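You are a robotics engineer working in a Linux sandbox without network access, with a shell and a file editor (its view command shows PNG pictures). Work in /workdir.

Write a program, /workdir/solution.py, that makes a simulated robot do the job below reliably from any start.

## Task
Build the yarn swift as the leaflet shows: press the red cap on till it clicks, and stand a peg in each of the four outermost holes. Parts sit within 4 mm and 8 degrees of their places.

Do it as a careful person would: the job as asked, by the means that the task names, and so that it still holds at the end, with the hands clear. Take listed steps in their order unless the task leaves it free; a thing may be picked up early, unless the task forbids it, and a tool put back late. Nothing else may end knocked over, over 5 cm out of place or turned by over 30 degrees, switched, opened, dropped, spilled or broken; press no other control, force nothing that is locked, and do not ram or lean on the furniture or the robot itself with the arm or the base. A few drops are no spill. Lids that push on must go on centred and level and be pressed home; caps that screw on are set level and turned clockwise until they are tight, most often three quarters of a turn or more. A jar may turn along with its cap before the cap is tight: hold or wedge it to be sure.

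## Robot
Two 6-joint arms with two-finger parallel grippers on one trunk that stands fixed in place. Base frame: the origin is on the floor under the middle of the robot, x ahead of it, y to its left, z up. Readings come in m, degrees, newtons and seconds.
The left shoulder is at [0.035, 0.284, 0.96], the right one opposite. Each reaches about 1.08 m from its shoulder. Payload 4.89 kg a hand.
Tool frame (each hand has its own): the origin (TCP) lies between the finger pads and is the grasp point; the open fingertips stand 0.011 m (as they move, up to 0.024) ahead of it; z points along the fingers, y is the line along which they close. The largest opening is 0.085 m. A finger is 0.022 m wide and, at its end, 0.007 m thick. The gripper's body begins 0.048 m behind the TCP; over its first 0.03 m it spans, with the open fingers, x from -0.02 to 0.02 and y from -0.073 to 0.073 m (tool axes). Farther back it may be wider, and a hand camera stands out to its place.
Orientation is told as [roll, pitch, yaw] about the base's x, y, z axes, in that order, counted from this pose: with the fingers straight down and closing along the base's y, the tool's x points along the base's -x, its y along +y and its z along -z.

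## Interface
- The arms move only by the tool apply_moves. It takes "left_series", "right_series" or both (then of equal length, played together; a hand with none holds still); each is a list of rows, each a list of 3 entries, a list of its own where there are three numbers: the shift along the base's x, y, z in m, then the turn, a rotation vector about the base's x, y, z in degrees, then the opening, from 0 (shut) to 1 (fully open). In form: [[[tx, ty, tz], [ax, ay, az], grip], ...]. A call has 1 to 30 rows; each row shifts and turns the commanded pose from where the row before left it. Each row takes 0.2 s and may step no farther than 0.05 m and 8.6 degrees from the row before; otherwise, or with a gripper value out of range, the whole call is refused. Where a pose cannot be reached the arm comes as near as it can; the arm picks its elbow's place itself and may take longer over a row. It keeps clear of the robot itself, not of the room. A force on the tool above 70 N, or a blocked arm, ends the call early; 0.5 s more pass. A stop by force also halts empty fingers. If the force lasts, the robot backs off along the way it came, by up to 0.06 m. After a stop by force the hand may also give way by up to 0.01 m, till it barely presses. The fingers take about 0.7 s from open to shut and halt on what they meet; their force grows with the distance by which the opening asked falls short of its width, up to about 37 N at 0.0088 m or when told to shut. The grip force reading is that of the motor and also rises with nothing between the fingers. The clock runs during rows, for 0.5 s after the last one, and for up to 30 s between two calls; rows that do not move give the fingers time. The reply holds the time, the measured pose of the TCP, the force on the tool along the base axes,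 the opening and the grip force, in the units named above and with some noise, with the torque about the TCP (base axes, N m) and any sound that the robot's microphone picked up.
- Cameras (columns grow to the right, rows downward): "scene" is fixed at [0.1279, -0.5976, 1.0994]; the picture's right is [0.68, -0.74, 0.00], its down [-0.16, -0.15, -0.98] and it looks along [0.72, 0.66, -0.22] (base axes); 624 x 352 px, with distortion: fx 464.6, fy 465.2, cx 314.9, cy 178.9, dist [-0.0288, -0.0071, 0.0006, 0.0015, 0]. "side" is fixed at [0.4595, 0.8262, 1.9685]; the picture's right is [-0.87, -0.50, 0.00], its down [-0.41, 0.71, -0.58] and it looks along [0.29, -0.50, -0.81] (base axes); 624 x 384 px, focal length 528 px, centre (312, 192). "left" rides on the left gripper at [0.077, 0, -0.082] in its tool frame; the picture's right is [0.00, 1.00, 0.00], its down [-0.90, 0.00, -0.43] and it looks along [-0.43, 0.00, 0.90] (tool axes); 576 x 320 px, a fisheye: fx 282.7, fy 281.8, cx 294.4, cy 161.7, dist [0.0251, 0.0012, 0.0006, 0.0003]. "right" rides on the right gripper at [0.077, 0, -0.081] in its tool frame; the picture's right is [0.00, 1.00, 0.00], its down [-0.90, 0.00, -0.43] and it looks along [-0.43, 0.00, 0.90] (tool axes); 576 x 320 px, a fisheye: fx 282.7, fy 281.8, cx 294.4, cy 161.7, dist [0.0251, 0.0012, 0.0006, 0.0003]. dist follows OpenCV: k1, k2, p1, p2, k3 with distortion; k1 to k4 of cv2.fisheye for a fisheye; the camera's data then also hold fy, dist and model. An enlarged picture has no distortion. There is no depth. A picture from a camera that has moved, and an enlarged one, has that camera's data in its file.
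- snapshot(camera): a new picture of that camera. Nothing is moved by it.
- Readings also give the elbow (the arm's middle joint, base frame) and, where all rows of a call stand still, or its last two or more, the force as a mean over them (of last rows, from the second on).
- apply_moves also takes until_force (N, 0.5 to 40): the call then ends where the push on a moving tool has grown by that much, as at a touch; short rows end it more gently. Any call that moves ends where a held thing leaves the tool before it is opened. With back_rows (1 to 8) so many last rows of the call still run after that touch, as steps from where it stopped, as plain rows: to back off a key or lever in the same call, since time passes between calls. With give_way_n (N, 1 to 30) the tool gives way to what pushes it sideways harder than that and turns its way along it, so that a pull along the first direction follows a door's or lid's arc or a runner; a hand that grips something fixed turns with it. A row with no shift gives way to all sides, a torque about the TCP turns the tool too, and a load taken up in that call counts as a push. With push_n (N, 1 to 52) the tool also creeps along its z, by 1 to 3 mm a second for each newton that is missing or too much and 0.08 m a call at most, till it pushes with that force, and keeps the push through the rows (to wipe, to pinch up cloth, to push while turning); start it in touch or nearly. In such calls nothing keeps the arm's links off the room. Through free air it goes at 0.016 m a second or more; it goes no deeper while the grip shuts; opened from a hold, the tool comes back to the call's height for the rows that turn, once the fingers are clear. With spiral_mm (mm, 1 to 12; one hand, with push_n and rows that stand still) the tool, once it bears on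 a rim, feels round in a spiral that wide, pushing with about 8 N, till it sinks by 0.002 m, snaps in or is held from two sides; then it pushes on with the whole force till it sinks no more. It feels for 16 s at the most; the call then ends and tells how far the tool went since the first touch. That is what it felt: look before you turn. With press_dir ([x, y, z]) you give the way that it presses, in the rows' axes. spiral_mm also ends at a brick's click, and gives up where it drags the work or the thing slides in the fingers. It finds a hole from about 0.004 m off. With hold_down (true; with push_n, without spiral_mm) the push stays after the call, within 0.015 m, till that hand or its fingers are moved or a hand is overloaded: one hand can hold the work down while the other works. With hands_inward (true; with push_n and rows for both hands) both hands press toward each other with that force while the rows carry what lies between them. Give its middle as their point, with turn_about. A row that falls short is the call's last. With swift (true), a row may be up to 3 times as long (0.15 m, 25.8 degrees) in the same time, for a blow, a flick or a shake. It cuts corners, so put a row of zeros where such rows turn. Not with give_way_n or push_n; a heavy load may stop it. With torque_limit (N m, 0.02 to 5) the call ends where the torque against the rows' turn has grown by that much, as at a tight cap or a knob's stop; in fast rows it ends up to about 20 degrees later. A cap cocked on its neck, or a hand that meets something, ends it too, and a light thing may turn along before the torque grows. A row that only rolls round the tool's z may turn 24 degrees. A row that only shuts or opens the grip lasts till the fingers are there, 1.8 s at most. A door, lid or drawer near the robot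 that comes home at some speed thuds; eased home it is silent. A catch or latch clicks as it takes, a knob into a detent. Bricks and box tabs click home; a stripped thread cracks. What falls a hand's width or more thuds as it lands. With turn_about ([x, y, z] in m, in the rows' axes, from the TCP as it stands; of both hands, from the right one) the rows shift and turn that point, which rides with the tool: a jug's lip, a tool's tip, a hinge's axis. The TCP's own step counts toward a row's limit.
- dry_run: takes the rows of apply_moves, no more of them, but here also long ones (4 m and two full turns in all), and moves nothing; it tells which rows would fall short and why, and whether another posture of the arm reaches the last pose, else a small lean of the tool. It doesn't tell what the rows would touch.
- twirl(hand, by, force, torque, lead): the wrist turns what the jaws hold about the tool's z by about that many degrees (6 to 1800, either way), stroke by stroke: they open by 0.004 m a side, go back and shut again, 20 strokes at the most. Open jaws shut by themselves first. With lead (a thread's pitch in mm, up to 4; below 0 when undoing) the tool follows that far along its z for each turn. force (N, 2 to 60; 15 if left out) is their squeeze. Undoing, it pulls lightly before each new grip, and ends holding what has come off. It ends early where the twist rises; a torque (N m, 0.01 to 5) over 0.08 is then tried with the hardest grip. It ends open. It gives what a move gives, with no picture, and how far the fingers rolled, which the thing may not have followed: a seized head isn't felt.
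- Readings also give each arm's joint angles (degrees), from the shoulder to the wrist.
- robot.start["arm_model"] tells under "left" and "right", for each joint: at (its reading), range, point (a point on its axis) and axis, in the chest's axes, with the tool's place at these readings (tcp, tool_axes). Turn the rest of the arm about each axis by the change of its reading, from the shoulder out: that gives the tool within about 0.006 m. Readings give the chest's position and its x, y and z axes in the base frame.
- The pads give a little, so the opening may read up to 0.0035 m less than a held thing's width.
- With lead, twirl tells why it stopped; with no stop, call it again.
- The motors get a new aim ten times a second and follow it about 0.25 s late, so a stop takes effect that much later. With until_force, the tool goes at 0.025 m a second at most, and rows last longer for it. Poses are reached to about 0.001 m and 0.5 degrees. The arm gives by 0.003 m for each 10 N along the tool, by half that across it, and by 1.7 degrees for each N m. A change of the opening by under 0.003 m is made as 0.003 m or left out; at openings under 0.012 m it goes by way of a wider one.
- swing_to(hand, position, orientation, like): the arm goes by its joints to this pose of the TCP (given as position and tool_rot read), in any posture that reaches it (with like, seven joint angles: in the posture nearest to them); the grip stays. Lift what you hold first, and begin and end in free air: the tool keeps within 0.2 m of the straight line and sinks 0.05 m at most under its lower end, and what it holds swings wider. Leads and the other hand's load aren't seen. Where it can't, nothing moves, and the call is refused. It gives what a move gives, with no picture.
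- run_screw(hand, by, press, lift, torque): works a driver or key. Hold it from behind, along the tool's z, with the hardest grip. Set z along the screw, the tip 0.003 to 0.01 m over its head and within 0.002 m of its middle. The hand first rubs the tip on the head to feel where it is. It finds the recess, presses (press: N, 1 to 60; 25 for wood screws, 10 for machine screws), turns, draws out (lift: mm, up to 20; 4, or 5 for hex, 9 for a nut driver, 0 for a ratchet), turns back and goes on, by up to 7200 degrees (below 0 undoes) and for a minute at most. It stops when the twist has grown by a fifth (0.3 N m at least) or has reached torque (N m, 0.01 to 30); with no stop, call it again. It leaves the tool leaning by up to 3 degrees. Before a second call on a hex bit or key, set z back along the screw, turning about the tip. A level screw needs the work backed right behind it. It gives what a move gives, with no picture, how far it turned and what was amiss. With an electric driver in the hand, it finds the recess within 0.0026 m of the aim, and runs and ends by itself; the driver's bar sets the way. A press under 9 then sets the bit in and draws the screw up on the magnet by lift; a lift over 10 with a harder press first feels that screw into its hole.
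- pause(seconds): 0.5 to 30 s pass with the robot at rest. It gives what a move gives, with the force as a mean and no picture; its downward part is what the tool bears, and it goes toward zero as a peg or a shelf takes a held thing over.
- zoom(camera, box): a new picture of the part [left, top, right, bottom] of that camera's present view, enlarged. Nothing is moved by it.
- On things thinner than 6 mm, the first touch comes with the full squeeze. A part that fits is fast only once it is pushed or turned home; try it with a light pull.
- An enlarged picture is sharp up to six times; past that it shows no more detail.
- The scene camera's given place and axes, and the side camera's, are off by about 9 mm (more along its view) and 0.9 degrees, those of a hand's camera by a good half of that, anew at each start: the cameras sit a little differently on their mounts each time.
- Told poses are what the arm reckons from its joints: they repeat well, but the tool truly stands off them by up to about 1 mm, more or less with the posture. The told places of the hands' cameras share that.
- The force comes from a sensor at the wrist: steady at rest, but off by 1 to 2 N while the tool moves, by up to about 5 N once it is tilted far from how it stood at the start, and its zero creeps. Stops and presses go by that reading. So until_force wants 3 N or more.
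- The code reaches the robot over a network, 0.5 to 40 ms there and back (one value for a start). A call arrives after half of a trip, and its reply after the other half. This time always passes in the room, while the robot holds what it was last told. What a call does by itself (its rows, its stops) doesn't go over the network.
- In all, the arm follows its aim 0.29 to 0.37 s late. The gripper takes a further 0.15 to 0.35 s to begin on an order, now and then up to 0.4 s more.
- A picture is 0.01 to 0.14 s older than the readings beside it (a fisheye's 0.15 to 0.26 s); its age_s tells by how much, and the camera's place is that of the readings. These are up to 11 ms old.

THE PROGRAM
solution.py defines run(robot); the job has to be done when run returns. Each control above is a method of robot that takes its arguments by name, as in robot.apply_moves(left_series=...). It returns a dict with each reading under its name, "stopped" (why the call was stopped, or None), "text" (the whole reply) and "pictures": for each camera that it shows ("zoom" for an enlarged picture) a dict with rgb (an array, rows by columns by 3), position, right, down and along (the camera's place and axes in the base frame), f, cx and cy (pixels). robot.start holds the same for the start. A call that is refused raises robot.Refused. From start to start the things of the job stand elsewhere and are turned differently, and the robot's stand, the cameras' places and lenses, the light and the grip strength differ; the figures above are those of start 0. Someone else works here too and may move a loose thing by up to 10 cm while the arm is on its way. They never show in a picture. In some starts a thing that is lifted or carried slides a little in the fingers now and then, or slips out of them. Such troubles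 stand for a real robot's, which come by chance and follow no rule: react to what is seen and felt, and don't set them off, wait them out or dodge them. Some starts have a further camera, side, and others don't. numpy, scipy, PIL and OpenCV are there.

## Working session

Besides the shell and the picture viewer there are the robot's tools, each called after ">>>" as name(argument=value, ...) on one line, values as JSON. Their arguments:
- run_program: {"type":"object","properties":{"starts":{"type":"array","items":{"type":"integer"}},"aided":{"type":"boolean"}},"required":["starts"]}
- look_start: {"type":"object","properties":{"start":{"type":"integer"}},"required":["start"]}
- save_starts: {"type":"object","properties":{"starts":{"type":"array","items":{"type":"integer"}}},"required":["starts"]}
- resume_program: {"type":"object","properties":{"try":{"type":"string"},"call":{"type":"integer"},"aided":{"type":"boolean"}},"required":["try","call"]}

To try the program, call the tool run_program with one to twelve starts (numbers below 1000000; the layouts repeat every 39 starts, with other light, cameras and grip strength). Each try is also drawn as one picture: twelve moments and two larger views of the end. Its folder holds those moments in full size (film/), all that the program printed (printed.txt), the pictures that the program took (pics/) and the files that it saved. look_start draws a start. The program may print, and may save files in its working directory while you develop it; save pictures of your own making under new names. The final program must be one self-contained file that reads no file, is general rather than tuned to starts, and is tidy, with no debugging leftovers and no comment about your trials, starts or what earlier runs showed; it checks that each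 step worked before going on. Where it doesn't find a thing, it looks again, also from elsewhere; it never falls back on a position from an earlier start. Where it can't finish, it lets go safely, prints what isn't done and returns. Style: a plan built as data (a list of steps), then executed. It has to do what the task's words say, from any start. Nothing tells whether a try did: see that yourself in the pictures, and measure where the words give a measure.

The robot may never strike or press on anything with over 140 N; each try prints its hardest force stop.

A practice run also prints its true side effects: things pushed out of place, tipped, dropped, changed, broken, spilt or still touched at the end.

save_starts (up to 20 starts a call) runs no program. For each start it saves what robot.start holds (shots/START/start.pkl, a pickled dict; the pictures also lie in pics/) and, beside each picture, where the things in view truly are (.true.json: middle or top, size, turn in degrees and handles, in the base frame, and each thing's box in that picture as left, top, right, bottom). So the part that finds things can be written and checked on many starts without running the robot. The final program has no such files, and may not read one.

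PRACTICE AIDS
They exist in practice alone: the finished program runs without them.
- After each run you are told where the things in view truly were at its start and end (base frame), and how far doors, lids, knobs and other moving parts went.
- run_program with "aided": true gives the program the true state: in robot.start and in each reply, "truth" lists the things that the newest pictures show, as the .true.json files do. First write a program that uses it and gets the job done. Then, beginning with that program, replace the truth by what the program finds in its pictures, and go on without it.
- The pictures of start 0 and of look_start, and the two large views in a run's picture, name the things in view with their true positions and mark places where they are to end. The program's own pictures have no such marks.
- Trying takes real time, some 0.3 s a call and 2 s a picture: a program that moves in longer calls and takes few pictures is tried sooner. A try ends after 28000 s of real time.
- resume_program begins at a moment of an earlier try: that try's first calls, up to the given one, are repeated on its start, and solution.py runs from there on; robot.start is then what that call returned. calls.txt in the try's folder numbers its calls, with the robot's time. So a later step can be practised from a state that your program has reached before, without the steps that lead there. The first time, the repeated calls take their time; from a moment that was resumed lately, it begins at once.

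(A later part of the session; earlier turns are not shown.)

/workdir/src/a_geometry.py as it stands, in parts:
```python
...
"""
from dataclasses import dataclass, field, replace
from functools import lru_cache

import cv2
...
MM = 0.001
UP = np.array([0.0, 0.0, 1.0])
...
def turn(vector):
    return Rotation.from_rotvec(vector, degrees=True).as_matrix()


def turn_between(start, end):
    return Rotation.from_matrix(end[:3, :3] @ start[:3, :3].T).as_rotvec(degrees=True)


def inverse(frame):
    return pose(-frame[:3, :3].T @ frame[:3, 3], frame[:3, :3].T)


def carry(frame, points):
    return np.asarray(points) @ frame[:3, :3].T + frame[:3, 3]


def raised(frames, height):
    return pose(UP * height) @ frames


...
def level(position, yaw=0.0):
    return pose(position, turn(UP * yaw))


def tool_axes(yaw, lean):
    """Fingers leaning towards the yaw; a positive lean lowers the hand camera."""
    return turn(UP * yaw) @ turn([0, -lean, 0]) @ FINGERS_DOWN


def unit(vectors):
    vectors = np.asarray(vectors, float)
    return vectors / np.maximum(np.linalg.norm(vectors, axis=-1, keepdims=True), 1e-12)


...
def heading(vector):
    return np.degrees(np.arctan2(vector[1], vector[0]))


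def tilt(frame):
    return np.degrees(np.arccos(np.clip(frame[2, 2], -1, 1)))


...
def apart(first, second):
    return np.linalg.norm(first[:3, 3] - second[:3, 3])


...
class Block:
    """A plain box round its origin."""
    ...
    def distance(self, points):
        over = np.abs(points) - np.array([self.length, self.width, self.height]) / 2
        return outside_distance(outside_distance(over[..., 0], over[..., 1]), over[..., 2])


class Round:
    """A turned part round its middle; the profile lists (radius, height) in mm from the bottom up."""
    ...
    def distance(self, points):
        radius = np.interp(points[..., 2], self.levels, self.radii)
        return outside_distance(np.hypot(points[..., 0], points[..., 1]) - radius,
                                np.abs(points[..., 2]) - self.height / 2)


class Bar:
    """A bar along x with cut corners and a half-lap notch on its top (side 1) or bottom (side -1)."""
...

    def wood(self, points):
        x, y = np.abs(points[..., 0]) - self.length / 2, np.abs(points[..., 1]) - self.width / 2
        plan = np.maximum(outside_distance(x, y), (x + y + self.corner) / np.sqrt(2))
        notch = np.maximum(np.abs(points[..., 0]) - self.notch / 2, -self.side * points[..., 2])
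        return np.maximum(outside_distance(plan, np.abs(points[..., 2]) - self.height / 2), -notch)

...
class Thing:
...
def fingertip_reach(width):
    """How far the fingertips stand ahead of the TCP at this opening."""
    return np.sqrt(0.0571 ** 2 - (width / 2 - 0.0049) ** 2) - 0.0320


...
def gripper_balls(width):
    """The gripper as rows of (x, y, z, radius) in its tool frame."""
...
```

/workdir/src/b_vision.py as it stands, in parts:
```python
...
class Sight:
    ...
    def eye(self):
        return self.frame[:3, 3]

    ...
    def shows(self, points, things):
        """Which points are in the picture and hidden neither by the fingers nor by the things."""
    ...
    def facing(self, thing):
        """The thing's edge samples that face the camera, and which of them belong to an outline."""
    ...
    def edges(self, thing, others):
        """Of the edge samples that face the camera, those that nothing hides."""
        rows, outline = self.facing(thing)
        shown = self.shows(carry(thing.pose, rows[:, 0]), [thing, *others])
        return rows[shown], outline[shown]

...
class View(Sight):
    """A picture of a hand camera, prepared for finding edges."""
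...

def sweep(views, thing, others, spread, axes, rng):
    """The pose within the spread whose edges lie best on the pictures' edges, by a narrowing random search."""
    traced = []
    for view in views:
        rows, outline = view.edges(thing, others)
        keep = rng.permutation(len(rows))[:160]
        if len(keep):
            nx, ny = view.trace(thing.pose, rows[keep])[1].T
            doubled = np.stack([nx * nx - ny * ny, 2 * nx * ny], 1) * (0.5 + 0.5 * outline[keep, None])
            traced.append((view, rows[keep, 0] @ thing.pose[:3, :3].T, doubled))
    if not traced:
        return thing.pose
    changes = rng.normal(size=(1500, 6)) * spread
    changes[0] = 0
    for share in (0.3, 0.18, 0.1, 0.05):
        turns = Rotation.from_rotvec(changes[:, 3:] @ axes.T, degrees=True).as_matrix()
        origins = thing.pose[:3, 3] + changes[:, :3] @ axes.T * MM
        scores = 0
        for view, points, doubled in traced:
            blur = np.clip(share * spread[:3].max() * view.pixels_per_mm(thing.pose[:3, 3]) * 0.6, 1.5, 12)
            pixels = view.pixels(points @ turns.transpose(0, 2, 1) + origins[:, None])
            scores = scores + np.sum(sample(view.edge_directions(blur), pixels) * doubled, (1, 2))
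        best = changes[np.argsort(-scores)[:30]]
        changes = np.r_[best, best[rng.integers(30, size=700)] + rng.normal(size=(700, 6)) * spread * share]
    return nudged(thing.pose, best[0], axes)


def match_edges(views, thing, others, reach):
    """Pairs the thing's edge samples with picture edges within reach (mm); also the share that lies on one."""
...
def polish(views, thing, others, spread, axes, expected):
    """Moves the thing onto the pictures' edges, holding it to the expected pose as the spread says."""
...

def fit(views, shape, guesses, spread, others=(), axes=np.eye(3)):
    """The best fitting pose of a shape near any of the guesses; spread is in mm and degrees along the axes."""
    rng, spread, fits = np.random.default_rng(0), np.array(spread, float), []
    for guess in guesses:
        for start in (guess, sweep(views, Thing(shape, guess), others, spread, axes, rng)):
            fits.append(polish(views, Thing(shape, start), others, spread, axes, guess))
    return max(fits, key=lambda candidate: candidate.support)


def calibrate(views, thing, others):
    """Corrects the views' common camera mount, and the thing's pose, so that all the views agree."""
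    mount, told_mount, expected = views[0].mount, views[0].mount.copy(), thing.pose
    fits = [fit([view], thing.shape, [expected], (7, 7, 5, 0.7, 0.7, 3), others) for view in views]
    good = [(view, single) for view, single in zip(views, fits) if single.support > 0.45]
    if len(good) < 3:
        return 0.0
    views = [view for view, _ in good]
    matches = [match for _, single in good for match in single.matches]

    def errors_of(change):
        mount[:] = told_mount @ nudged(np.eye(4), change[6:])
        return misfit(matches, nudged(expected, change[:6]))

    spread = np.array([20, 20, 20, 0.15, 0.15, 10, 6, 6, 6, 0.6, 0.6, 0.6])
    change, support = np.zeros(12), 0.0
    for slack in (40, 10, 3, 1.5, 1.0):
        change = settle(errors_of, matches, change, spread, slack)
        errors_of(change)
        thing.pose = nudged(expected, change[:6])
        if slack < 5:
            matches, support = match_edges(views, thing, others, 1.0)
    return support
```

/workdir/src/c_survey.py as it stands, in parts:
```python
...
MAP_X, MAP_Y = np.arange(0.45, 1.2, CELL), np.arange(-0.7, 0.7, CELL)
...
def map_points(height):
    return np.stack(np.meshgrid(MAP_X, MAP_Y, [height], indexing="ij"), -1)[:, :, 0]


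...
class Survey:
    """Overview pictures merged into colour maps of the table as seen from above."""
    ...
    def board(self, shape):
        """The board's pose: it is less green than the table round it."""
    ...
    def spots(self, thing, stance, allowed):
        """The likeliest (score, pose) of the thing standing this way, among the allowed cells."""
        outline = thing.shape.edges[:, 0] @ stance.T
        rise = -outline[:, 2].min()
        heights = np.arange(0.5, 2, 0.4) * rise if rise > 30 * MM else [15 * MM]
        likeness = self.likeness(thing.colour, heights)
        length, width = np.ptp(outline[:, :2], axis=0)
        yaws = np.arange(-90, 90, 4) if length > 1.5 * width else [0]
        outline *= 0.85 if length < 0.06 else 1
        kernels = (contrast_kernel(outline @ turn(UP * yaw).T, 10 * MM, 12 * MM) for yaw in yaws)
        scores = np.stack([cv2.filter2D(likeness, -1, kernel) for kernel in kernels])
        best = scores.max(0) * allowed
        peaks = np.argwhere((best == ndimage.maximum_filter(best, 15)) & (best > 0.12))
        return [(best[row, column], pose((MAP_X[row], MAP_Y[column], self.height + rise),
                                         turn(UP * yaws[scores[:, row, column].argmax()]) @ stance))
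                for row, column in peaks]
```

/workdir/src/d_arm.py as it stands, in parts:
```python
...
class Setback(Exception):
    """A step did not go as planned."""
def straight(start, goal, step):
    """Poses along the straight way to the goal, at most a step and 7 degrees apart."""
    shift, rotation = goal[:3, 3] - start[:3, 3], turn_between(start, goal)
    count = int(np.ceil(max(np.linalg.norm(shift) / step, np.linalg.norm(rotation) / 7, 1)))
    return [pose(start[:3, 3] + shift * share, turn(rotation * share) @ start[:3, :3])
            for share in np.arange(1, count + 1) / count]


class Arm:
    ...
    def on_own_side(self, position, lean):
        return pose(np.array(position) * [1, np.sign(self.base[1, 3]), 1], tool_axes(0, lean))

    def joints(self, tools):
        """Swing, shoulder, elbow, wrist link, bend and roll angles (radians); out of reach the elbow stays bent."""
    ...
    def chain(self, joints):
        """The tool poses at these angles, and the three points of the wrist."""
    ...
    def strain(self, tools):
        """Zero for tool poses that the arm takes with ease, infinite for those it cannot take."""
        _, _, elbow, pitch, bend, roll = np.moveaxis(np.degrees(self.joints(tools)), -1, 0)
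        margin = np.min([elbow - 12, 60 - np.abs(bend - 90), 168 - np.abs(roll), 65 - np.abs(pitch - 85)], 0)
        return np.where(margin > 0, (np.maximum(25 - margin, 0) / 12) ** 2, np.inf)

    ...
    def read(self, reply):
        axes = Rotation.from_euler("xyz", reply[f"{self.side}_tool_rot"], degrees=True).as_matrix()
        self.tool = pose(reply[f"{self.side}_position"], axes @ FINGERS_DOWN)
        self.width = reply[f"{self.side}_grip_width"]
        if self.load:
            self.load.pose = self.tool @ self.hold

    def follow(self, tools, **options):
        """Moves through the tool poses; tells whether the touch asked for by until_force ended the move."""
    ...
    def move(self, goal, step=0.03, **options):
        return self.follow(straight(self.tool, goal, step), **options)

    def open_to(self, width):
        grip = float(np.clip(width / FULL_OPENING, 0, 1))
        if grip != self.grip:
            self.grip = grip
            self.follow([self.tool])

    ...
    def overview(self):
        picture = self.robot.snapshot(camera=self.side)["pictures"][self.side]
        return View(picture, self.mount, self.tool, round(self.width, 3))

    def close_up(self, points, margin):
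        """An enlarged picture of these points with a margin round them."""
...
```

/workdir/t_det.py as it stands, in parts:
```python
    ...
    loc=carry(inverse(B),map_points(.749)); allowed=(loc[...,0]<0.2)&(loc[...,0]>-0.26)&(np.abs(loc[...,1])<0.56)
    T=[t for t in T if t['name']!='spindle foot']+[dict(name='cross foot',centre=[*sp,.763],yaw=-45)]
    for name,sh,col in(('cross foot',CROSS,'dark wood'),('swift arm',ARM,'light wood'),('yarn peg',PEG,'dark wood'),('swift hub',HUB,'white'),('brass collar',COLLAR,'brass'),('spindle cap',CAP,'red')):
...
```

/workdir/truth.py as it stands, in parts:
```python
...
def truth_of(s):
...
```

```bash
cd /workdir && cat > src/e_kit.py <<'EOF'


# ---------------------------------------------------------------- the kit

SPINDLE = Round([(4, 0), (4, 90), (2.5, 92)])
SPINDLE_FOOT = Bar((260, 44, 28), 5, 45.2, 1, spindle=SPINDLE)
CROSS_FOOT = Bar((260, 44, 28), 5, 45.2, -1, bore=9.4)
LOWER_ARM, UPPER_ARM = (Bar((340, 30, 18), 5, 31.2, side, [(100, 11), (125, 11), (150, 11)], 9.3) for side in (1, -1))
HUB = Round([(24, 0), (24, 30)], (9, 9))
COLLAR = Round([(15, 0), (15, 16)], (9, 9))
CAP = Round([(13, 0), (13, 19), (5, 23)], (9, 0))
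PEG = Round([(3.5, 0), (5, 2), (5, 16), (8, 16), (8, 88), (10.5, 94), (10.5, 99), (6, 104)])
TENON, OUTER_HOLE = 16 * MM, 150 * MM
BOARD = Block(0.38, 0.88, 0.009)
USUAL_BOARD_HEIGHT = 0.75

UPRIGHT, OVERTURNED = np.eye(3), turn([180, 0, 0])
LYING = [turn(UP * yaw) @ turn([0, 90, 0]) for yaw in range(0, 360, 45)]


@dataclass(eq=False)
class Part(Thing):
    name: str = ""
    colour: str = ""
    span: float = 0.0       # its width between the fingers
    holds: tuple = ()       # the points (x, z in mm) at which it may be gripped
    stances: tuple = ([UPRIGHT],)   # the ways in which it can lie, in groups that look alike from above
    twin: Bar = None        # a shape that differs from its own only at the middle
    placed: bool = False

    def symmetries(self):
        """The turns of the part that leave it looking the same."""
        if isinstance(self.shape, Bar):
            return np.array([level(0, 0), level(0, 180)])
        sides = (UPRIGHT, OVERTURNED) if np.ptp(self.shape.radii) == 0 else (UPRIGHT,)
        return np.array([level(0, yaw) @ pose(0, side) for yaw in range(0, 360, 15) for side in sides])

    def grips(self):
        """Tool poses in the part's frame, and costs that grow with a small pad contact or a long lever."""
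        tip, balls = fingertip_reach(self.span), gripper_balls(self.span)
        pad = np.stack(np.meshgrid(np.arange(-11, 12) * MM, self.span / 2, tip - np.arange(37) * MM), -1).reshape(-1, 3)
        tools, costs = [], []
        for (x, z), lean, bite in product(self.holds, LEANS, range(-2, 17, 2)):
            axes = tool_axes(0, lean)
            tool = pose(np.array([x, 0, z]) * MM + (bite * MM - tip) * axes[:, 2], axes)
            contact = pad[self.shape.distance(carry(tool, pad)) < 0.15 * MM]
            if len(contact) > 15 and np.min(self.shape.distance(carry(tool, balls[:, :3])) - balls[:, 3]) > -0.3 * MM:
                tools.append(tool)
                costs.append(12 * MM / np.linalg.norm(contact.std(0)) + np.hypot(x, z) / 20)
        return np.array(tools), np.array(costs)


LEANS = (-60, -50, -40, -30, -15, 0, 10, 15, 20, 25, 30, 35, 40, 45, 50, 60, 75, 90)


def kit():
    """The parts, in the order in which they are looked for."""
    along_bar = [(-offset, 0) for offset in (45, 55, 70, 85)]
    parts = [Part(SPINDLE_FOOT, None, "spindle foot", "dark wood", twin=CROSS_FOOT, placed=True),
             Part(CROSS_FOOT, None, "cross foot", "dark wood", 44 * MM, along_bar, twin=SPINDLE_FOOT),
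             Part(LOWER_ARM, None, "lower arm", "light wood", 30 * MM, along_bar, twin=UPPER_ARM),
             Part(UPPER_ARM, None, "upper arm", "light wood", 30 * MM, along_bar, twin=LOWER_ARM),
             *(Part(PEG, None, f"peg {number}", "dark wood", 16 * MM, [(0, -12), (0, 0), (0, 12)],
                    ([UPRIGHT], LYING[::4])) for number in (1, 2, 3, 4)),
             Part(HUB, None, "hub", "white", 48 * MM, [(0, 0), (0, 6)], ([UPRIGHT, *LYING[:4]],)),
             Part(COLLAR, None, "collar", "brass", 30 * MM, [(0, 0), (0, 3)], ([UPRIGHT, *LYING[:4]],)),
             Part(CAP, None, "cap", "red", 26 * MM, [(0, -2), (0, 2)], ([UPRIGHT, OVERTURNED, *LYING],))]
    return {part.name: part for part in parts}


@dataclass
class Seat:
    """A place for a part: an offset from its support, entered from above over this depth."""
    support: Thing
    offset: np.ndarray
    depth: float = 0.0
    mate: Thing = None      # a part whose heading it has to follow instead of the support's
    clicks: bool = False

    @property
    def pose(self):
        yaw = heading((self.mate or self.support).pose[:3, 0])
        return level(carry(self.support.pose, self.offset[:3, 3]), yaw) @ pose(0, self.offset[:3, :3])

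    def holds(self, part):
        """Whether the part sits here."""
        if part.pose is None or apart(part.pose, self.pose) > 3 * MM:
            return False
        turns = np.linalg.norm([turn_between(self.pose @ twist, part.pose) for twist in part.symmetries()], axis=1)
        return turns.min() < (5 if isinstance(part.shape, Bar) else 9)


@dataclass
class Way:
    """How a part is taken to a seat: the tool's pose in the part, and the part's harmless turn in the seat."""
    cost: float = np.inf
    arm: Arm = None
    part: Part = None
    seat: Seat = None
    grasp: np.ndarray = None
    twist: np.ndarray = None
EOF
cat > src/f_builder.py <<'EOF'


# ---------------------------------------------------------------- looking

SURE = 0.45         # the share of a part's edges that has to show for it to count as seen
SURVEY_POSITIONS = ((0.64, 0.08, 1.03), (0.79, 0.22, 1.03), (0.64, 0.38, 1.03))


class Bench:
    """The robot at the table: what is known to stand where, safe travel, and looking."""

    def __init__(self, robot):
        self.arms = [Arm(robot, side) for side in ("left", "right")]
        self.parts = kit()
        self.foot = self.parts["spindle foot"]
        self.board, self.fixtures, self.overviews = Thing(BOARD), [], []
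        self.height = USUAL_BOARD_HEIGHT

    def others(self, *but):
        return [thing for thing in (*self.parts.values(), *self.fixtures) if thing.pose is not None and thing not in but]

    def obstacles(self, *but):
        """The known things, the board and table, the leaflet behind them, and room for what is not found yet."""
        if self.board.pose is None:
            return [Thing(Block(3, 3, 0.22), level(UP * self.height))]
        things = [*self.others(*but), self.board,
                  Thing(Block(3, 3, 0.1), self.board.pose @ level((0, 0, -0.05 - BOARD.height / 2))),
                  Thing(Block(0.2, 3, 3), self.board.pose @ level((BOARD.length / 2 + 0.13, 0, 0)))]
        if any(part.pose is None for part in self.parts.values()):
            things.append(Thing(Block(3, 3, 0.21), level(UP * self.height)))
        return things

    def put(self, part, frame):
        """Notes a part's pose; what is built on the spindle foot goes along with it."""
        if part is self.foot and part.pose is not None:
            for rider in self.others(part, *self.fixtures):
                if rider.placed:
                    rider.pose = frame @ inverse(part.pose) @ rider.pose
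        part.pose = frame

    def travel(self, arm, goal):
        """Goes to the goal, over an arch just high enough to clear everything, with the other arm out of the way."""
        for other in self.arms:
            if other is not arm and goal is not arm.home and apart(other.tool, other.home) > 0.02:
                self.travel(other, other.home)
        things = self.obstacles(arm.load)
        for height in np.arange(min(arm.tool[2, 3], goal[2, 3]), 1.2, 0.015):
            tops = [raised(end, max(0, height - end[2, 3])) for end in (arm.tool, goal)]
            corners = arm.joints(np.array([arm.tool, *tops, goal]))
            path = np.concatenate([arm.chain(np.linspace(start, end, 2 + int(np.abs(end - start).sum() / 0.03)))[0]
                                   for start, end in zip(corners, corners[1:])])
            gaps = arm.gaps(path, arm.width, things).min(1)
            needed = [gaps[end] + 0.3 * np.linalg.norm(path[:, :2, 3] - path[end, :2, 3], axis=1) for end in (0, -1)]
            if np.all(gaps > np.minimum(np.minimum(*needed), 0.03) - 3 * MM):
                break
        else:
            raise Setback("there is no free way for the hand")
        stops, step = [arm.tool], 0.03 if arm.load else 0.04
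        for before, after in zip(path, path[1:]):
            if len(straight(stops[-1], after, step)) > 1:
                stops += straight(stops[-1], before, step)
        arm.follow([*stops[1:], *straight(stops[-1], goal, step), goal, goal])
        if apart(arm.tool, goal) > 0.01:
            raise Setback("the hand did not get where it was sent")

    def viewpoint(self, arm, thing, earlier):
        """The cost and tool pose from which the thing shows best, and from another side than in the earlier views."""
        focus, tools = thing.pose[:3, 3], []
        for yaw, lean, aside in product(range(-100, 101, 20), (0, 12, 24, 36), (-0.1, 0, 0.1) if arm.load else (0,)):
            axes = tool_axes(yaw, lean)
            tools.append(pose(focus - axes @ carry(arm.camera, (aside, 0, 0.24 + thing.shape.length / 4)), axes))
        tools = np.array(tools)
        costs = arm.strain(tools) + 0.3 * np.abs(arm.joints(tools) - arm.joints(arm.tool)).sum(1)
        costs[arm.gaps(tools, arm.width, self.obstacles(arm.load)).min(1) < 0.018] = np.inf
        for index in np.flatnonzero(np.isfinite(costs)):
            sight = arm.sight(tools[index])
            things = self.others(thing, arm.load) + ([Thing(arm.load.shape, tools[index] @ arm.hold)] if arm.load else [])
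            points = carry(thing.pose, sight.facing(thing)[0][:, 0])
            costs[index] += 6 * np.mean(~sight.shows(points[::1 + len(points) // 40], things))
            for view in earlier:
                likeness = unit(view.eye - focus) @ unit(sight.eye - focus)
                costs[index] += 14 * max(0, likeness - 0.7)
        return costs.min(), tools[costs.argmin()]

    def look(self, arm, thing, count, earlier=()):
        """Close-ups of the thing from different sides."""
        views = list(earlier)
        for _ in range(count):
            cost, tool = self.viewpoint(arm, thing, views)
            if not np.isfinite(cost):
                raise Setback("there is no place from which to look")
            self.travel(arm, tool)
            views.append(arm.close_up(thing.outline(), 0.018))
        return views

    def nearest_arm(self, thing):
        return min(self.arms, key=lambda arm: apart(arm.base, thing.pose))

    def survey(self):
        self.overviews = []
        for arm in sorted(self.arms, key=lambda arm: -apart(arm.tool, arm.home)):
            arm.open_to(FULL_OPENING)
            for position in SURVEY_POSITIONS:
                self.travel(arm, arm.on_own_side(position, 5))
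                self.overviews.append(arm.overview())
        self.maps = Survey(self.overviews, self.height)
        if self.board.pose is None:
            self.board.pose = self.maps.board(BOARD)

    def leads(self, part):
        """Places where the maps show the part's colour and outline, the likeliest first; each a list of poses."""
        points = map_points(self.height + 0.015)
        x, y, _ = np.moveaxis(carry(inverse(self.board.pose), points), -1, 0)
        allowed = (np.abs(x + 0.035) < BOARD.length / 2 + 0.06) & (np.abs(y) < BOARD.width / 2 + 0.16)
        for other in self.others(part, *self.fixtures):
            allowed &= other.distance(points) > 6 * MM
        spots = [(score, spot, group) for group in part.stances for score, spot in self.maps.spots(part, group[0], allowed)]
        return [[spot @ self.standing(part, stance) for stance in group]
                for _, spot, group in sorted(spots, key=lambda spot: -spot[0])]

    def standing(self, part, stance):
        """The pose of a part that rests at the origin in this stance."""
        return pose(-UP * np.min(part.shape.edges[:, 0] @ stance[2]), stance)

    def recognise(self, part, guesses, views):
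        """The part's pose if the views show it near one of the guesses."""
        spread = (9, 6, 5, 1.5, 1.5, 2.5) if isinstance(part.shape, Bar) else (7, 7, 7, 9, 9, 0.1)
        others = self.others(part)
        best = max((fit(views, part.shape, guess, spread, others, guess[:3, :3]) for guess in guesses),
                   key=lambda candidate: candidate.support)
        if best.support < SURE:
            return None
        if part.twin:
            own, twin = (match_edges(views, Thing(shape.waist(), best.pose), others, 0.4)[1]
                         for shape in (part.shape, part.twin))
            return best.pose if own > twin else None
        axis = best.pose[:3, 2]
        across = unit(np.cross(axis, (1, 0, 0) if abs(axis[2]) > 0.7 else UP))
        return pose(best.pose[:3, 3], np.stack([np.cross(across, axis), across, axis], 1))

    def find(self, part):
        """Finds a part by the latest maps, else by new ones."""
        part.pose = None
        for fresh in (False, True):
            if fresh:
                self.survey()
            for guesses in self.leads(part)[:4]:
                thing = Thing(part.shape, guesses[0])
                views = self.look(self.nearest_arm(thing), thing, 2)
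                for candidate in self.parts.values():
                    if candidate.pose is None and candidate.colour == part.colour and candidate.span == part.span:
                        candidate.pose = self.recognise(candidate, guesses, views)
                        if candidate.pose is not None:
                            break
                if part.pose is not None:
                    return
        raise Setback(f"the {part.name} is not to be found")

    def calibrate(self):
        """Finds the spindle foot and corrects both hand cameras, and the board's height, on it."""
        for guesses in self.leads(self.foot)[:4]:
            thing = Thing(self.foot.shape, guesses[0])
            views = self.look(self.arms[1], thing, 1)
            thing.pose = self.recognise(self.foot, guesses, views)
            if thing.pose is not None:
                break
        else:
            self.survey()
            raise Setback("the spindle foot is not to be found")
        for arm, earlier in ((self.arms[1], views), (self.arms[0], [])):
            views = self.look(arm, thing, 4 - len(earlier), earlier)
            if calibrate(views, thing, []) < SURE:
                raise Setback("the views of the spindle foot do not agree")
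        self.foot.pose = thing.pose
        self.height = thing.pose[2, 3] - self.foot.shape.height / 2
        self.maps = Survey(self.overviews, self.height)
        self.board.pose = self.maps.board(BOARD)

    def find_all(self):
        """Finds the loose parts, and notes the rack under the pegs and the rails under the arms."""
        for part in self.parts.values():
            if part.pose is None:
                self.find(part)
        pegs = [part for part in self.parts.values() if part.shape is PEG and tilt(part.pose) < 10]
        self.fixtures = [Thing(Block(0.032, 0.05, 0.018), pose(peg.pose[:3, 3] * [1, 1, 0] + UP * (self.height + 0.009),
                                                               self.board.pose[:3, :3])) for peg in pegs]
        self.fixtures += [Thing(Block(0.26, 0.08, 0.01), raised(self.parts[name].pose, -0.0145))
                          for name in ("lower arm", "upper arm")]

    def refit(self, part, views, spread):
        """Corrects a part's pose by the views; tells whether they showed it."""
        found = fit(views, part.shape, part.pose, spread, self.others(part), part.pose[:3, :3])
        if found.support > SURE:
            self.put(part, found.pose)
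        return found.support > SURE

    def measure_swift(self, arm):
        """Measures the spindle foot, and the arms that can spin on it, with this arm's camera."""
        views = self.look(arm, self.foot, 2)
        if not self.refit(self.foot, views, (4, 4, 1, 0.15, 0.15, 2)):
            raise Setback("the spindle foot is not where it was")
        for part in (self.parts["lower arm"], self.parts["upper arm"]):
            if part.placed and not self.refit(part, views, (0.7, 0.7, 0.7, 0.3, 0.3, 3)):
                raise Setback(f"the {part.name} is not where it was")


# ---------------------------------------------------------------- handling

HOVER = 15 * MM     # how far a held part stays over its seat's entry while it is looked at
SPARE = 14 * MM     # how much wider than a part the fingers open
TOUCH = 4           # newtons
PRESS = 32          # newtons


class Builder(Bench):
    """Takes parts to their seats."""

    def posture_costs(self, arm, part, frame, tools, lift):
        """Costs of tool poses at a part that has this pose, as far as they don't depend on other things."""
        tips = np.array([(x, y * (part.span / 2 + 7 * MM), fingertip_reach(part.span)) for x in (-0.011, 0.011) for y in (-1, 1)])
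        lowest = (tools[..., 2, :3] @ tips.T).min(-1) + tools[..., 2, 3]
        lean = np.degrees(np.arccos(np.clip(-tools[..., 2, 2], -1, 1)))
        usable = (lean < 61) & (np.abs(tools[..., 2, 1]) < 0.45) & (lowest > Thing(part.shape, frame).outline()[:, 2].min() + 2.5 * MM)
        costs = np.full(lean.shape, np.inf)
        costs[usable] = (np.maximum(arm.strain(tools[usable]), arm.strain(raised(tools[usable], lift)))
                         + (lean[usable] / 45) ** 2 + (arm.joints(tools[usable])[:, 5] / 2) ** 2)
        return costs

    def roomiest(self, arm, part, frame, tools, costs):
        """Of the tool poses at a part, the cheapest once the room round the hand is counted: its cost and index."""
        things, costs, usable = [Thing(part.shape, frame), *self.obstacles(part)], costs.copy(), np.isfinite(costs)
        gaps = arm.gaps(tools[usable], part.span + SPARE, things) / MM
        costs[usable] += np.where(gaps.min(1) > 2.5, np.sum((np.maximum(9 - gaps[:, 1:], 0) / 6) ** 2, 1), np.inf)
        for index in np.argsort(costs)[:np.isfinite(costs).sum()]:
            way_up = np.array([raised(tools[index], height) for height in np.arange(0.015, 0.08, 0.015)])
            if arm.gaps(way_up, part.span + SPARE, things).min() > 2.5 * MM:
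                return costs[index], index
        return np.inf, 0

    def best_way(self, part, start, seat):
        """The best hand and grasp that serve both at the start pose and at the seat."""
        (grips, grip_costs), turns, best = part.grips(), part.symmetries(), Way()
        ends = [(frame, frame @ turns @ grips[:, None], lift)
                for frame, lift in ((start, self.lift_for(part, start)), (seat.pose, max(seat.depth + HOVER, 0.07)))]
        for arm in self.arms:
            costs = [self.posture_costs(arm, part, *end) for end in ends]
            bounds = grip_costs + sum(cost.min(1) for cost in costs)
            for index in np.argsort(bounds):
                if bounds[index] >= best.cost - 1:
                    break
                (taking, first), (leaving, second) = (self.roomiest(arm, part, frame, tools[index], cost[index])
                                                      for (frame, tools, _), cost in zip(ends, costs))
                if grip_costs[index] + taking + leaving < best.cost:
                    best = Way(grip_costs[index] + taking + leaving, arm, part, seat, turns[first] @ grips[index],
                               turns[second] @ inverse(turns[first]))
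        return best

    def lift_for(self, part, frame):
        """How far the hand has to rise from a grasp to be clear of the part, or the part to be off the spindle."""
        outline = Thing(part.shape, frame).outline()[:, 2]
        if np.linalg.norm((frame - self.foot.pose)[:2, 3]) < 0.01:
            return max(self.foot.pose[2, 3] + SPINDLE.height - outline.min() + HOVER, 0.05)
        return max(outline.max() - frame[2, 3] + 0.03, 0.05)

    def free_holes(self):
        """The outermost holes without a peg, those farthest from the loose pegs first."""
        pegs = [part for part in self.parts.values() if part.shape is PEG and part.pose is not None]
        holes = [Seat(arm, level((end * OUTER_HOLE, 0, (arm.shape.height + PEG.height) / 2 - TENON)), TENON)
                 for arm in (self.parts["lower arm"], self.parts["upper arm"]) for end in (1, -1)]
        holes = [hole for hole in holes if all(apart(hole.pose, peg.pose) > 0.02 for peg in pegs if peg.placed)]
        return sorted(holes, key=lambda hole: -hole.pose[0, 3] - 0.5 * hole.pose[1, 3])

    def rests(self, part):
        """Seats where a part can be put down to be gripped anew: free holes, and roomy places on the board."""
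        seats = self.free_holes()[::-1] if part.shape is PEG else []
        stances = [turn(UP * yaw) for yaw in (0, 90)] if isinstance(part.shape, Bar) else [UPRIGHT] * (part.shape is not PEG)
        places = [(x, y, BOARD.height / 2) for x in np.arange(-0.15, 0.1, 0.025) for y in np.arange(-0.4, 0.41, 0.025)]
        for stance in stances + (LYING[::2] if isinstance(part.shape, Round) else []):
            frames = np.array([level(place) @ self.standing(part, stance) for place in places])
            points = np.array([carry(frame, part.shape.edges[::20, 0]) for frame in frames])
            on_board = np.all(np.abs(points[..., :2]) < np.array([BOARD.length, BOARD.width]) / 2, (1, 2))
            room = np.min([thing.distance(carry(self.board.pose, points)).min(1) for thing in self.others(part)], 0)
            merit = np.where(on_board & (room > 0.015), np.minimum(room, 0.08), -np.inf)
            merit -= 0.1 * np.linalg.norm(frames[:, :2, 3] - (-0.1, 0), axis=1)
            if np.isfinite(merit.max()):
                seats.append(Seat(self.board, frames[merit.argmax()]))
        return seats

    def pick(self, way):
        arm, part = way.arm, way.part
        lift = self.lift_for(part, part.pose)
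        arm.open_to(part.span + SPARE)
        self.travel(arm, raised(part.pose @ way.grasp, lift))
        spread = (3, 3, 0.7, 0.5, 0.5, 1.5) if isinstance(part.shape, Bar) else (2, 2, 1, 1.5, 1.5, 0.1)
        if not self.refit(part, [arm.close_up(part.outline(), 0.012)], spread):
            part.pose = None
            raise Setback(f"the {part.name} is not where it was")
        tool = part.pose @ way.grasp
        touched = arm.follow([*straight(arm.tool, raised(tool, lift - 0.01), 0.005), *straight(raised(tool, lift - 0.01), tool, 0.005)],
                             until_force=TOUCH + 2)
        if touched and apart(arm.tool, tool) > 2 * MM:
            raise Setback(f"the fingers met something on their way to the {part.name}")
        arm.open_to(0)
        if abs(arm.width - part.span + MM) > 3.5 * MM:
            raise Setback(f"the fingers did not close on the {part.name}")
        arm.load, arm.hold, part.placed = part, inverse(way.grasp), False
        arm.follow([*straight(arm.tool, raised(arm.tool, 0.02), 0.007), *straight(raised(arm.tool, 0.02), raised(arm.tool, lift), 0.02)])

    def check_hold(self, arm, seat):
        """Measures how the part lies in the fingers and, in the same picture, where its support is."""
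        part, sight = arm.load, arm.sight(arm.tool)
        points = np.r_[carry(part.pose, sight.edges(part, [])[0][:, 0]), [seat.pose[:3, 3] + UP * (seat.depth - part.shape.height / 2 - 0.015)]]
        views = [arm.close_up(points[np.linalg.norm(points - sight.eye, axis=1) > 0.075], 0.012)]
        firm, slid = (fit(views, part.shape, part.pose, spread, self.others(part), arm.tool[:3, :3])
                      for spread in ((0.8, 0.5, 0.8, 0.3, 1, 0.3), (6, 0.7, 6, 1, 8, 1)))
        found = slid if slid.support > firm.support + 0.06 else firm
        if found.support < SURE:
            raise Setback(f"the {part.name} is not to be made out in the fingers")
        part.pose, arm.hold = found.pose, inverse(arm.tool) @ found.pose
        if seat.support is not self.board:
            self.refit(seat.support, views, (0.5, 0.5, 0.2, 0.05, 0.05, 0.15))

    def lower(self, arm, seat, tool):
        """Lowers the held part into its seat, slowly at the entry and the bottom; tells whether it got there."""
        if arm.move(raised(tool, seat.depth + 4 * MM), 0.003, until_force=TOUCH):
            return False
        heights = [seat.depth + 3 * MM]
        while heights[-1] > -MM:
            heights.append(heights[-1] - (5 * MM if 0.024 < heights[-1] < seat.depth - 5 * MM else 1.5 * MM))
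        arm.follow([raised(tool, height) for height in heights], until_force=TOUCH)
        if seat.clicks and arm.tool[2, 3] - tool[2, 3] < seat.depth - 3 * MM:
            arm.heard = ""
            arm.move(raised(arm.tool, -0.02), 0.002, until_force=PRESS)
            print(arm.heard)
        return arm.tool[2, 3] - tool[2, 3] < 2 * MM

    def place(self, way):
        arm, part, seat = way.arm, way.part, way.seat
        for attempt in range(4):
            if attempt:
                self.measure_swift(arm)
            for _ in range(3):
                self.travel(arm, raised(seat.pose @ way.twist @ inverse(arm.hold), seat.depth + HOVER + (0.03 if seat.support is self.board else 0)))
                before = part.pose
                self.check_hold(arm, seat)
                if apart(before, part.pose) < 3 * MM and np.linalg.norm(turn_between(before, part.pose)) < 3:
                    break
            tool = seat.pose @ way.twist @ inverse(arm.hold)
            if self.lower(arm, seat, tool):
                return self.let_go(arm)
            arm.move(raised(tool, seat.depth + HOVER), 0.01)
        raise Setback(f"the {part.name} does not go into its seat")

    def let_go(self, arm):
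        part, arm.load = arm.load, None
        arm.open_to(part.span + SPARE)
        arm.follow([*straight(arm.tool, top := raised(arm.tool, min(self.lift_for(part, part.pose), 0.08)), 0.015), top, top])

    def check_seat(self, way):
        """Looks at the part that was just put down; tells whether it sits in its seat."""
        arm, part = way.arm, way.part
        spread = (1.5, 1.5, 1.5, 0.5, 0.5, 1.5) if isinstance(part.shape, Bar) else (1.5, 1.5, 1.5, 1.5, 1.5, 0.1)
        views = [arm.close_up(part.outline(), 0.012)]
        if self.refit(part, views, spread) and way.seat.holds(part):
            return True
        part.pose = self.recognise(part, [part.pose], self.look(arm, part, 2))
        return way.seat.holds(part)

    def transfer(self, way):
        if way.seat.support is not self.board:
            self.measure_swift(way.arm)
        self.pick(way)
        self.place(way)
        return self.check_seat(way)

    def bring(self, candidates, seat):
        """Takes the handiest of the candidates to the seat, by way of a rest if no one grasp serves."""
        for _ in range(3):
            for part in self.parts.values():
                if part.pose is None:
                    self.find(part)
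            for part in candidates:
                if seat.holds(part):
                    part.placed = True
                    return
            way = min((self.best_way(part, part.pose, seat) for part in candidates), key=lambda way: way.cost)
            if way.arm is None:
                way = self.detour(candidates, seat)
            if self.transfer(way) and way.seat is seat:
                way.part.placed = True
                return
        raise Setback("the part does not stay in its seat")

    def detour(self, candidates, seat):
        """The way to a rest from which the seat can be reached, failing that to any rest."""
        fallback = None
        for part in candidates:
            for rest in self.rests(part):
                way = self.best_way(part, part.pose, rest)
                if way.arm and not rest.holds(part):
                    if self.best_way(part, rest.pose, seat).arm:
                        return way
                    fallback = fallback or way
        if not fallback:
            raise Setback(f"there is no way to grip the {candidates[0].name}")
        return fallback

    def stack(self, name, height, yaw=0, mate=None, clicks=False):
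        """Slides a part down the spindle until its middle is this many mm over the spindle foot's."""
        part = self.parts[name]
        depth = SPINDLE.height - height * MM + part.shape.height / 2
        self.bring([part], Seat(self.foot, level(UP * height * MM, yaw), depth, self.parts.get(mate), clicks))

    def stand_peg(self):
        self.bring([part for part in self.parts.values() if part.shape is PEG and not part.placed], self.free_holes()[0])

    def park(self):
        for arm in self.arms:
            self.travel(arm, arm.home)

    def recover(self):
        """After a setback: leaves both hands empty and clear of the table."""
        for arm in self.arms:
            if arm.load:
                part, arm.load = arm.load, None
                part.pose = None
            arm.open_to(max(arm.width + SPARE, 0.04))
            if arm.tool[2, 3] < self.height + 0.2:
                arm.move(raised(arm.tool, 0.06), 0.02)


# ---------------------------------------------------------------- the plan

@dataclass
class Step:
    aim: str
    action: object
    details: dict = field(default_factory=dict)


PLAN = [
    Step("look over the table", Builder.survey),
    Step("measure the spindle foot", Builder.calibrate),
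    Step("find the loose parts", Builder.find_all),
    Step("slot the cross foot into the spindle foot", Builder.stack, dict(name="cross foot", height=0, yaw=90)),
    Step("slide the hub on", Builder.stack, dict(name="hub", height=29)),
    Step("lay the first arm on, notch up", Builder.stack, dict(name="lower arm", height=53)),
    Step("slot the second arm into it", Builder.stack, dict(name="upper arm", height=53, yaw=90, mate="lower arm")),
    Step("slide the collar on", Builder.stack, dict(name="collar", height=70)),
    Step("press the cap on till it clicks", Builder.stack, dict(name="cap", height=89.5, clicks=True)),
    *(Step(f"stand the {which} peg", Builder.stand_peg) for which in ("first", "second", "third", "fourth")),
    Step("take the hands away", Builder.park),
]
TRIES = 3


def run(robot):
    builder = Builder(robot)
    for index, step in enumerate(PLAN):
        for _ in range(TRIES):
            try:
                step.action(builder, **step.details)
                break
            except (Setback, robot.Refused) as setback:
                print(f"{step.aim}: {setback}")
                builder.recover()
        else:
            builder.park()
            print("Not done: " + "; ".join(left.aim for left in PLAN[index:-1]))
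            return
    print("The yarn swift is built.")
EOF
python3 - <<'EOF'
s=open('/workdir/src/a_geometry.py').read()
s=s.replace('''from dataclasses import dataclass, field, replace
from functools import lru_cache
''','''from copy import copy
from dataclasses import dataclass, field
from functools import lru_cache
from itertools import product
''')
s=s.replace('''    def wood(self, points):''','''    def waist(self):
        """The same bar with only the edges about its notch."""
        waist = copy(self)
        waist.edges = self.edges[np.abs(self.edges[:, 0, 0]) < self.notch / 2 + MM]
        return waist

    def wood(self, points):''')
open('/workdir/src/a_geometry.py','w').write(s)
s=open('/workdir/src/b_vision.py').read()
a=s.index('def fit(views'); b=s.index('def calibrate')
s=s[:a]+'''def fit(views, shape, guess, spread, others=(), axes=np.eye(3)):
    """The best fitting pose of a shape near the guess; spread is in mm and degrees along the axes."""
    spread = np.array(spread, float)
    starts = (guess, sweep(views, Thing(shape, guess), others, spread, axes))
    return max((polish(views, Thing(shape, start), others, spread, axes, guess) for start in starts),
               key=lambda candidate: candidate.support)


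'''+s[b:]
s=s.replace('def sweep(views, thing, others, spread, axes, rng):','def sweep(views, thing, others, spread, axes):').replace('    traced = []\n','    traced, rng = [], np.random.default_rng(0)\n')
s=s.replace('fit([view], thing.shape, [expected], (7','fit([view], thing.shape, expected, (7')
open('/workdir/src/b_vision.py','w').write(s)
s=open('/workdir/src/c_survey.py').read()
s=s.replace('''        """The likeliest (score, pose) of the thing standing this way, among the allowed cells."""''','''        """Scores and places on the board of what looks like the thing in this stance, among the allowed cells."""''')
a=s.index('        return [(best[row, column]')
s=s[:a]+'''        return [(best[row, column], level((MAP_X[row], MAP_Y[column], self.height), yaws[scores[:, row, column].argmax()]))
                for row, column in peaks]
'''
open('/workdir/src/c_survey.py','w').write(s)
EOF
cat > t_plan.py <<'EOF'
exec(open('dev.py').read()); from truth import *
def world(s):
    class R: start=pickle.load(open(f'shots/{s}/start.pkl','rb'))
    b=Builder(R); T,sp=truth_of(s); b.height=.749
    b.board.pose=level((sp[0]+.005,sp[1],.7445)); b.foot.pose=level((*sp,.763),-45); k=0
    for t in T:
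        n={'cross foot':'cross foot','swift hub':'hub','brass collar':'collar','spindle cap':'cap'}.get(t['name'])
        P=level(t['centre'],t['yaw'] if n=='cross foot' else 0)
        if t['name']=='swift arm': n='lower arm' if t['tilt']<90 else 'upper arm'
        elif t['name']=='yarn peg': k+=1; n=f'peg {k}'
        elif n and t['tilt']>60: P=level(t['centre'],t['yaw'])@pose(0,LYING[0])
        elif n and t['tilt']>5: P=P@pose(0,turn([0,-t['tilt'],0]))
        if n: b.parts[n].pose=P
    b.find_all(); return b
def desc(T):
    z=T[:3,2]; l=np.degrees(np.arccos(-z[2])); return f"y{heading(np.cross(T[:3,1],UP)):.0f} l{l*(1 if T[2,0]<0 else -1):.0f}"
def fake(self,way):
    a,b=way.part.pose@way.grasp,way.seat.pose@way.twist@way.grasp
    print(f"   {way.part.name:10s} {way.arm.side[0]} cost {way.cost:.1f} pick {desc(a)} place {desc(b)} at {way.seat.pose[:2,3]} tcp {way.grasp[:3,3]*1e3} {'REST' if way.seat.support is self.board else ''} {time.time()-self.t:.1f}s"); self.t=time.time()
    way.part.pose=way.seat.pose@way.twist; return True
if __name__=='__main__':
  Builder.transfer=fake
  for s in map(int,sys.argv[1:]):
    b=world(s); print(s,b.foot.pose[:2,3]); b.t=time.time()
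    for st in PLAN[3:-1]:
        try: st.action(b,**st.details)
        except Setback as e: print('   FAIL',st.aim,e)
EOF
python3 t_plan.py 0 2 13
```

```text
0 [0.89 0.1 ]
   cross foot l cost 4.9 pick y0 l-0 place y45 l-0 at [0.89 0.1 ] tcp [-45.     0.    20.48]  0.2s
   hub        r cost 5.3 pick y90 l25 place y30 l25 at [0.89 0.1 ] tcp [ -0.   -10.06  21.58]  0.7s
   lower arm  l cost 4.6 pick y0 l-0 place y-45 l-0 at [0.89 0.1 ] tcp [-45.    0.   18.2]  0.1s
   upper arm  l cost 4.9 pick y0 l-0 place y45 l-0 at [0.89 0.1 ] tcp [-45.    0.   18.2]  0.1s
   collar     l cost 4.5 pick y-30 l10 place y-45 l10 at [0.89 0.1 ] tcp [-2.74  1.58 20.92]  0.1s
   cap        r cost 5.4 pick y45 l20 place y30 l20 at [0.89 0.1 ] tcp [-5.45 -5.45 19.16]  0.4s
   peg 1      l cost 1.8 pick y-30 l25 place y-0 l25 at [0.99 0.2 ] tcp [-6.23  3.6  15.42]  1.7s
   peg 4      r cost 2.7 pick y15 l35 place y30 l35 at [ 0.99 -0.01] tcp [-6.1  -1.64  9.02]  1.5s
   peg 3      r cost 1.6 pick y30 l20 place y45 l20 at [0.78 0.2 ] tcp [-5.63 -3.25 17.87]  0.8s
   peg 2      r cost 1.1 pick y0 l-0 place y15 l-0 at [ 0.78 -0.01] tcp [0.   0.   9.02]  0.1s
2 [0.83 0.1 ]
   cross foot l cost 4.2 pick y27 l10 place y45 l10 at [0.83 0.1 ] tcp [-47.51   0.    14.26]  0.2s
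   hub        l cost 2.5 pick y-30 l10 place y-15 l10 at [0.83 0.1 ] tcp [-2.08  1.2  13.6 ]  0.1s
   lower arm  l cost 4.6 pick y0 l-0 place y-45 l-0 at [0.83 0.1 ] tcp [-45.    0.   18.2]  0.1s
   upper arm  l cost 4.8 pick y0 l-0 place y45 l-0 at [0.83 0.1 ] tcp [-45.    0.   18.2]  0.1s
   collar     r cost 4.9 pick y-15 l15 place y45 l15 at [0.83 0.1 ] tcp [-5.55  1.49 21.44]  0.1s
   cap        r cost 7.8 pick y137 l-40 place y0 l50 at [0.83 0.1 ] tcp [-15.72   0.    15.19]  0.1s
   peg 1      l cost 1.4 pick y-30 l15 place y-0 l15 at [0.94 0.2 ] tcp [-4.26  2.46 18.37]  1.6s
   peg 4      r cost 1.8 pick y15 l25 place y30 l25 at [ 0.94 -0.01] tcp [-6.95 -1.86 15.42]  1.4s
   peg 3      r cost 1.4 pick y30 l15 place y30 l15 at [0.73 0.2 ] tcp [-4.26 -2.46 18.37]  0.5s
   peg 2      l cost 1.7 pick y-30 l25 place y-30 l25 at [ 0.73 -0.01] tcp [-6.23  3.6  15.42]  0.1s
13 [ 0.89 -0.01]
   cross foot r cost 4.3 pick y-9 l10 place y45 l10 at [ 0.89 -0.01] tcp [-47.51   0.    14.26]  0.1s
   hub        r cost 2.3 pick y45 l15 place y30 l15 at [ 0.89 -0.01] tcp [-2.53 -2.53 13.34]  0.1s
   lower arm  l cost 4.7 pick y0 l10 place y-45 l10 at [ 0.89 -0.01] tcp [-48.51   0.    19.89]  0.1s
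   upper arm  l cost 6.5 pick y0 l30 place y45 l30 at [ 0.89 -0.01] tcp [-57.1    0.    20.96]  0.1s
   collar     r cost 5.2 pick y60 l15 place y45 l15 at [ 0.89 -0.01] tcp [-2.61 -4.53 22.51]  0.1s
   cap        r cost 4.3 pick y75 l15 place y15 l15 at [ 0.89 -0.01] tcp [-1.11 -4.13 17.96]  0.1s
   peg 1      l cost 3.4 pick y-30 l45 place y-15 l45 at [0.99 0.1 ] tcp [-7.97  4.6   9.2 ]  1.5s
   peg 2      r cost 1.9 pick y-15 l30 place y15 l30 at [ 0.99 -0.11] tcp [-4.35  1.17  7.81]  0.6s
   peg 3      r cost 1.3 pick y-30 l10 place y30 l10 at [0.78 0.1 ] tcp [-1.36  0.78  8.88]  0.4s
   peg 4      r cost 1.1 pick y0 l-0 place y15 l-0 at [ 0.78 -0.11] tcp [ 0.    0.   21.02]  0.2s
```

```bash
cd /workdir && python3 - <<'EOF'
s=open('src/e_kit.py').read()
s=s.replace('''            if len(contact) > 15 and np.min(self.shape.distance(carry(tool, balls[:, :3])) - balls[:, 3]) > -0.3 * MM:
''','''            body = carry(tool, balls[:, :3]) + np.array([-5, 0, 5])[:, None, None] * UP * MM
            if len(contact) > 15 and np.min(self.shape.distance(body) - balls[:, 3]) > -0.2 * MM:
''')
open('src/e_kit.py','w').write(s)
EOF
cat > src/z_debug.py <<'EOF'


# ================= DEV ONLY =================
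import pickle as _pk, time as _time, traceback as _tb
np.set_printoptions(precision=2, suppress=True, linewidth=200)
class _D: f=None; fits=[]; npic=0; t=0; truth=[]; b=None; ncall=0; t0=_time.time()
def _log(*a):
    _D.f.write(f"[{_D.t:6.1f} #{_D.ncall}] "+" ".join(str(x) for x in a)+"\n"); _D.f.flush()
def _show(T): return f"{T[:3,3]*1e3} yaw {heading(T[:3,0]):.1f} tilt {tilt(T):.1f}"
def _tool(T): return f"{T[:3,3]*1e3} y{heading(np.cross(T[:3,1],UP)):.0f} l{np.degrees(np.arccos(np.clip(-T[2,2],-1,1)))*(1 if T[2,0]<0 else -1):.0f}"
_SH={id(v):k for k,v in list(globals().items()) if isinstance(v,(Bar,Round,Block))}
class _Proxy:
    def __init__(s,r): s._r=r; s.start=r.start; s.Refused=r.Refused
    def __getattr__(s,k):
        f=getattr(s._r,k)
        def g(**kw):
            _D.ncall+=1
            try: r=f(**kw)
            except s.Refused as e: _log('REFUSED',k,e); raise
            _D.t=r.get('time',_D.t)
            if r.get('truth'): _D.truth=r['truth']
            for p in r.get('pictures',{}).values(): _D.npic+=1; p['n']=_D.ncall
            if k=='apply_moves':
                h='left' if 'left_series' in kw else 'right'
                extra=[l for l in r['text'].split('\n') if not l.startswith(('time','left','right','chest','truth'))]
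                if r['stopped'] or extra or 'until_force' in kw or len(kw[h+'_series'])==1:
                    _log('   move',h,len(kw[h+'_series']),{a:b for a,b in kw.items() if 'series' not in a},np.array(r[h+'_position'])*1e3,'F',r[h+'_contact_force'],'T',r[h+'_wrist_torque'],'w',r[h+'_grip_width'],r['stopped'],extra)
            return r
        return g
def _vmeta(v): return dict(lens={k:x for k,x in v.lens.items() if k!='rgb'},mount=v.mount.copy(),tool=v._tool,width=v._width)
_vi=View.__init__
def _vinit(s,p,m,t,w): _vi(s,p,m,t,w); s._tool=t; s._width=w
View.__init__=_vinit
_fit=fit
def fit(views,shape,guess,spread,others=(),axes=np.eye(3)):
    t=_time.time(); r=_fit(views,shape,guess,spread,others,axes)
    tr=''
    if _D.truth:
        c=r.pose[:3,3]+(UP*.039 if shape is SPINDLE_FOOT else 0)
        n=min(_D.truth,key=lambda x:np.linalg.norm(c-x['centre'])); tr=f"| {n['name']} err {(c-n['centre'])*1e3} yaw {n['yaw']} tilt {n['tilt']}"
    _log(f"   fit{len(_D.fits)}",_SH[id(shape)],[v.lens['n'] for v in views],f"sup {r.support:.2f}",_show(r.pose),'d',(r.pose[:3,3]-guess[:3,3])@axes*1e3,turn_between(guess,r.pose)@axes,tr,f"{_time.time()-t:.1f}s")
    _D.fits.append(dict(views=[_vmeta(v) for v in views],shape=_SH[id(shape)],guess=guess,spread=spread,axes=axes,pose=r.pose,support=r.support,
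        others=[(_SH.get(id(o.shape),(o.shape.length,o.shape.width,o.shape.height)),o.pose) for o in others]))
    return r
_cal=calibrate
def calibrate(views,thing,others):
    s=_cal(views,thing,others); _log('CAL',f"{s:.2f}",_show(thing.pose),views[0].mount[:3,3]*1e3,turn_between(np.eye(4),views[0].mount)); return s
def _wrap(name,fmt):
    f=getattr(Builder,name); owner=Builder if name in Builder.__dict__ else Bench
    def g(s,*a,**k):
        _D.b=s; _log(name.upper(),fmt(s,*a,**k))
        try: r=f(s,*a,**k)
        except Setback as e: _log('  !!',name,e); raise
        if isinstance(r,(bool,np.bool_)): _log('  ->',name,r)
        return r
    setattr(owner,name,g)
_wrap('transfer',lambda s,w:f"{w.part.name} {w.arm.side} cost {w.cost:.1f} pick {_tool(w.part.pose@w.grasp)} place {_tool(w.seat.pose@w.twist@w.grasp)} real {_time.time()-_D.t0:.0f}")
_wrap('find',lambda s,p:p.name); _wrap('survey',lambda s:''); _wrap('recover',lambda s:''); _wrap('pick',lambda s,w:''); _wrap('place',lambda s,w:'')
_wrap('lower',lambda s,a,seat,tool:_tool(tool)); _wrap('check_seat',lambda s,w:_show(w.seat.pose))
_run=run
def run(robot):
    _D.f=open('debug.txt','w')
    try: _run(_Proxy(robot))
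    except Exception: print(_tb.format_exc()[-1500:]); _log(_tb.format_exc())
    finally:
        if _D.b:
            for p in _D.b.parts.values(): _log('END',p.name,p.placed,None if p.pose is None else _show(p.pose))
        _log('real',_time.time()-_D.t0); _pk.dump(_D.fits,open('fits.pkl','wb'))
EOF
cat > build.py <<'EOF'
import glob,sys
fs=sorted(glob.glob('/workdir/src/[a-f]_*.py'))+([] if 'final' in sys.argv else ['/workdir/src/z_debug.py'])
open('/workdir/solution.py','w').write(''.join(open(f).read() for f in fs))
EOF
python3 t_plan.py 0 | tail -5; python3 build.py && python3 -c "exec(open('solution.py').read())"; wc solution.py; df -h /workdir | tail -1; ls runs/006_start0/pics | head -5; head -5 runs/006_start0/calls.txt | cut -c1-200
```

```text
   cap        r cost 5.4 pick y45 l20 place y30 l20 at [0.89 0.1 ] tcp [-5.45 -5.45 19.16]  0.4s
   peg 1      l cost 1.9 pick y-30 l30 place y-0 l30 at [0.99 0.2 ] tcp [-3.9   2.25  7.81]  2.5s
   peg 4      r cost 2.7 pick y15 l35 place y30 l35 at [ 0.99 -0.01] tcp [-6.1  -1.64  9.02]  1.7s
   peg 3      r cost 1.9 pick y15 l30 place y30 l30 at [0.78 0.2 ] tcp [-4.35 -1.17  7.81]  0.7s
   peg 2      l cost 2.3 pick y-30 l35 place y-15 l35 at [ 0.78 -0.01] tcp [-4.48  2.59  7.39]  0.1s
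 1361  8214 69395 solution.py
/dev/vda        252G  1.7G   80G   2% /
000_left.json
000_left.png
000_right.json
000_right.png
000_scene.json
1 1.9 s apply_moves
2 4.3 s apply_moves
3 4.3 s zoom
4 7.8 s apply_moves
5 7.8 s zoom
```

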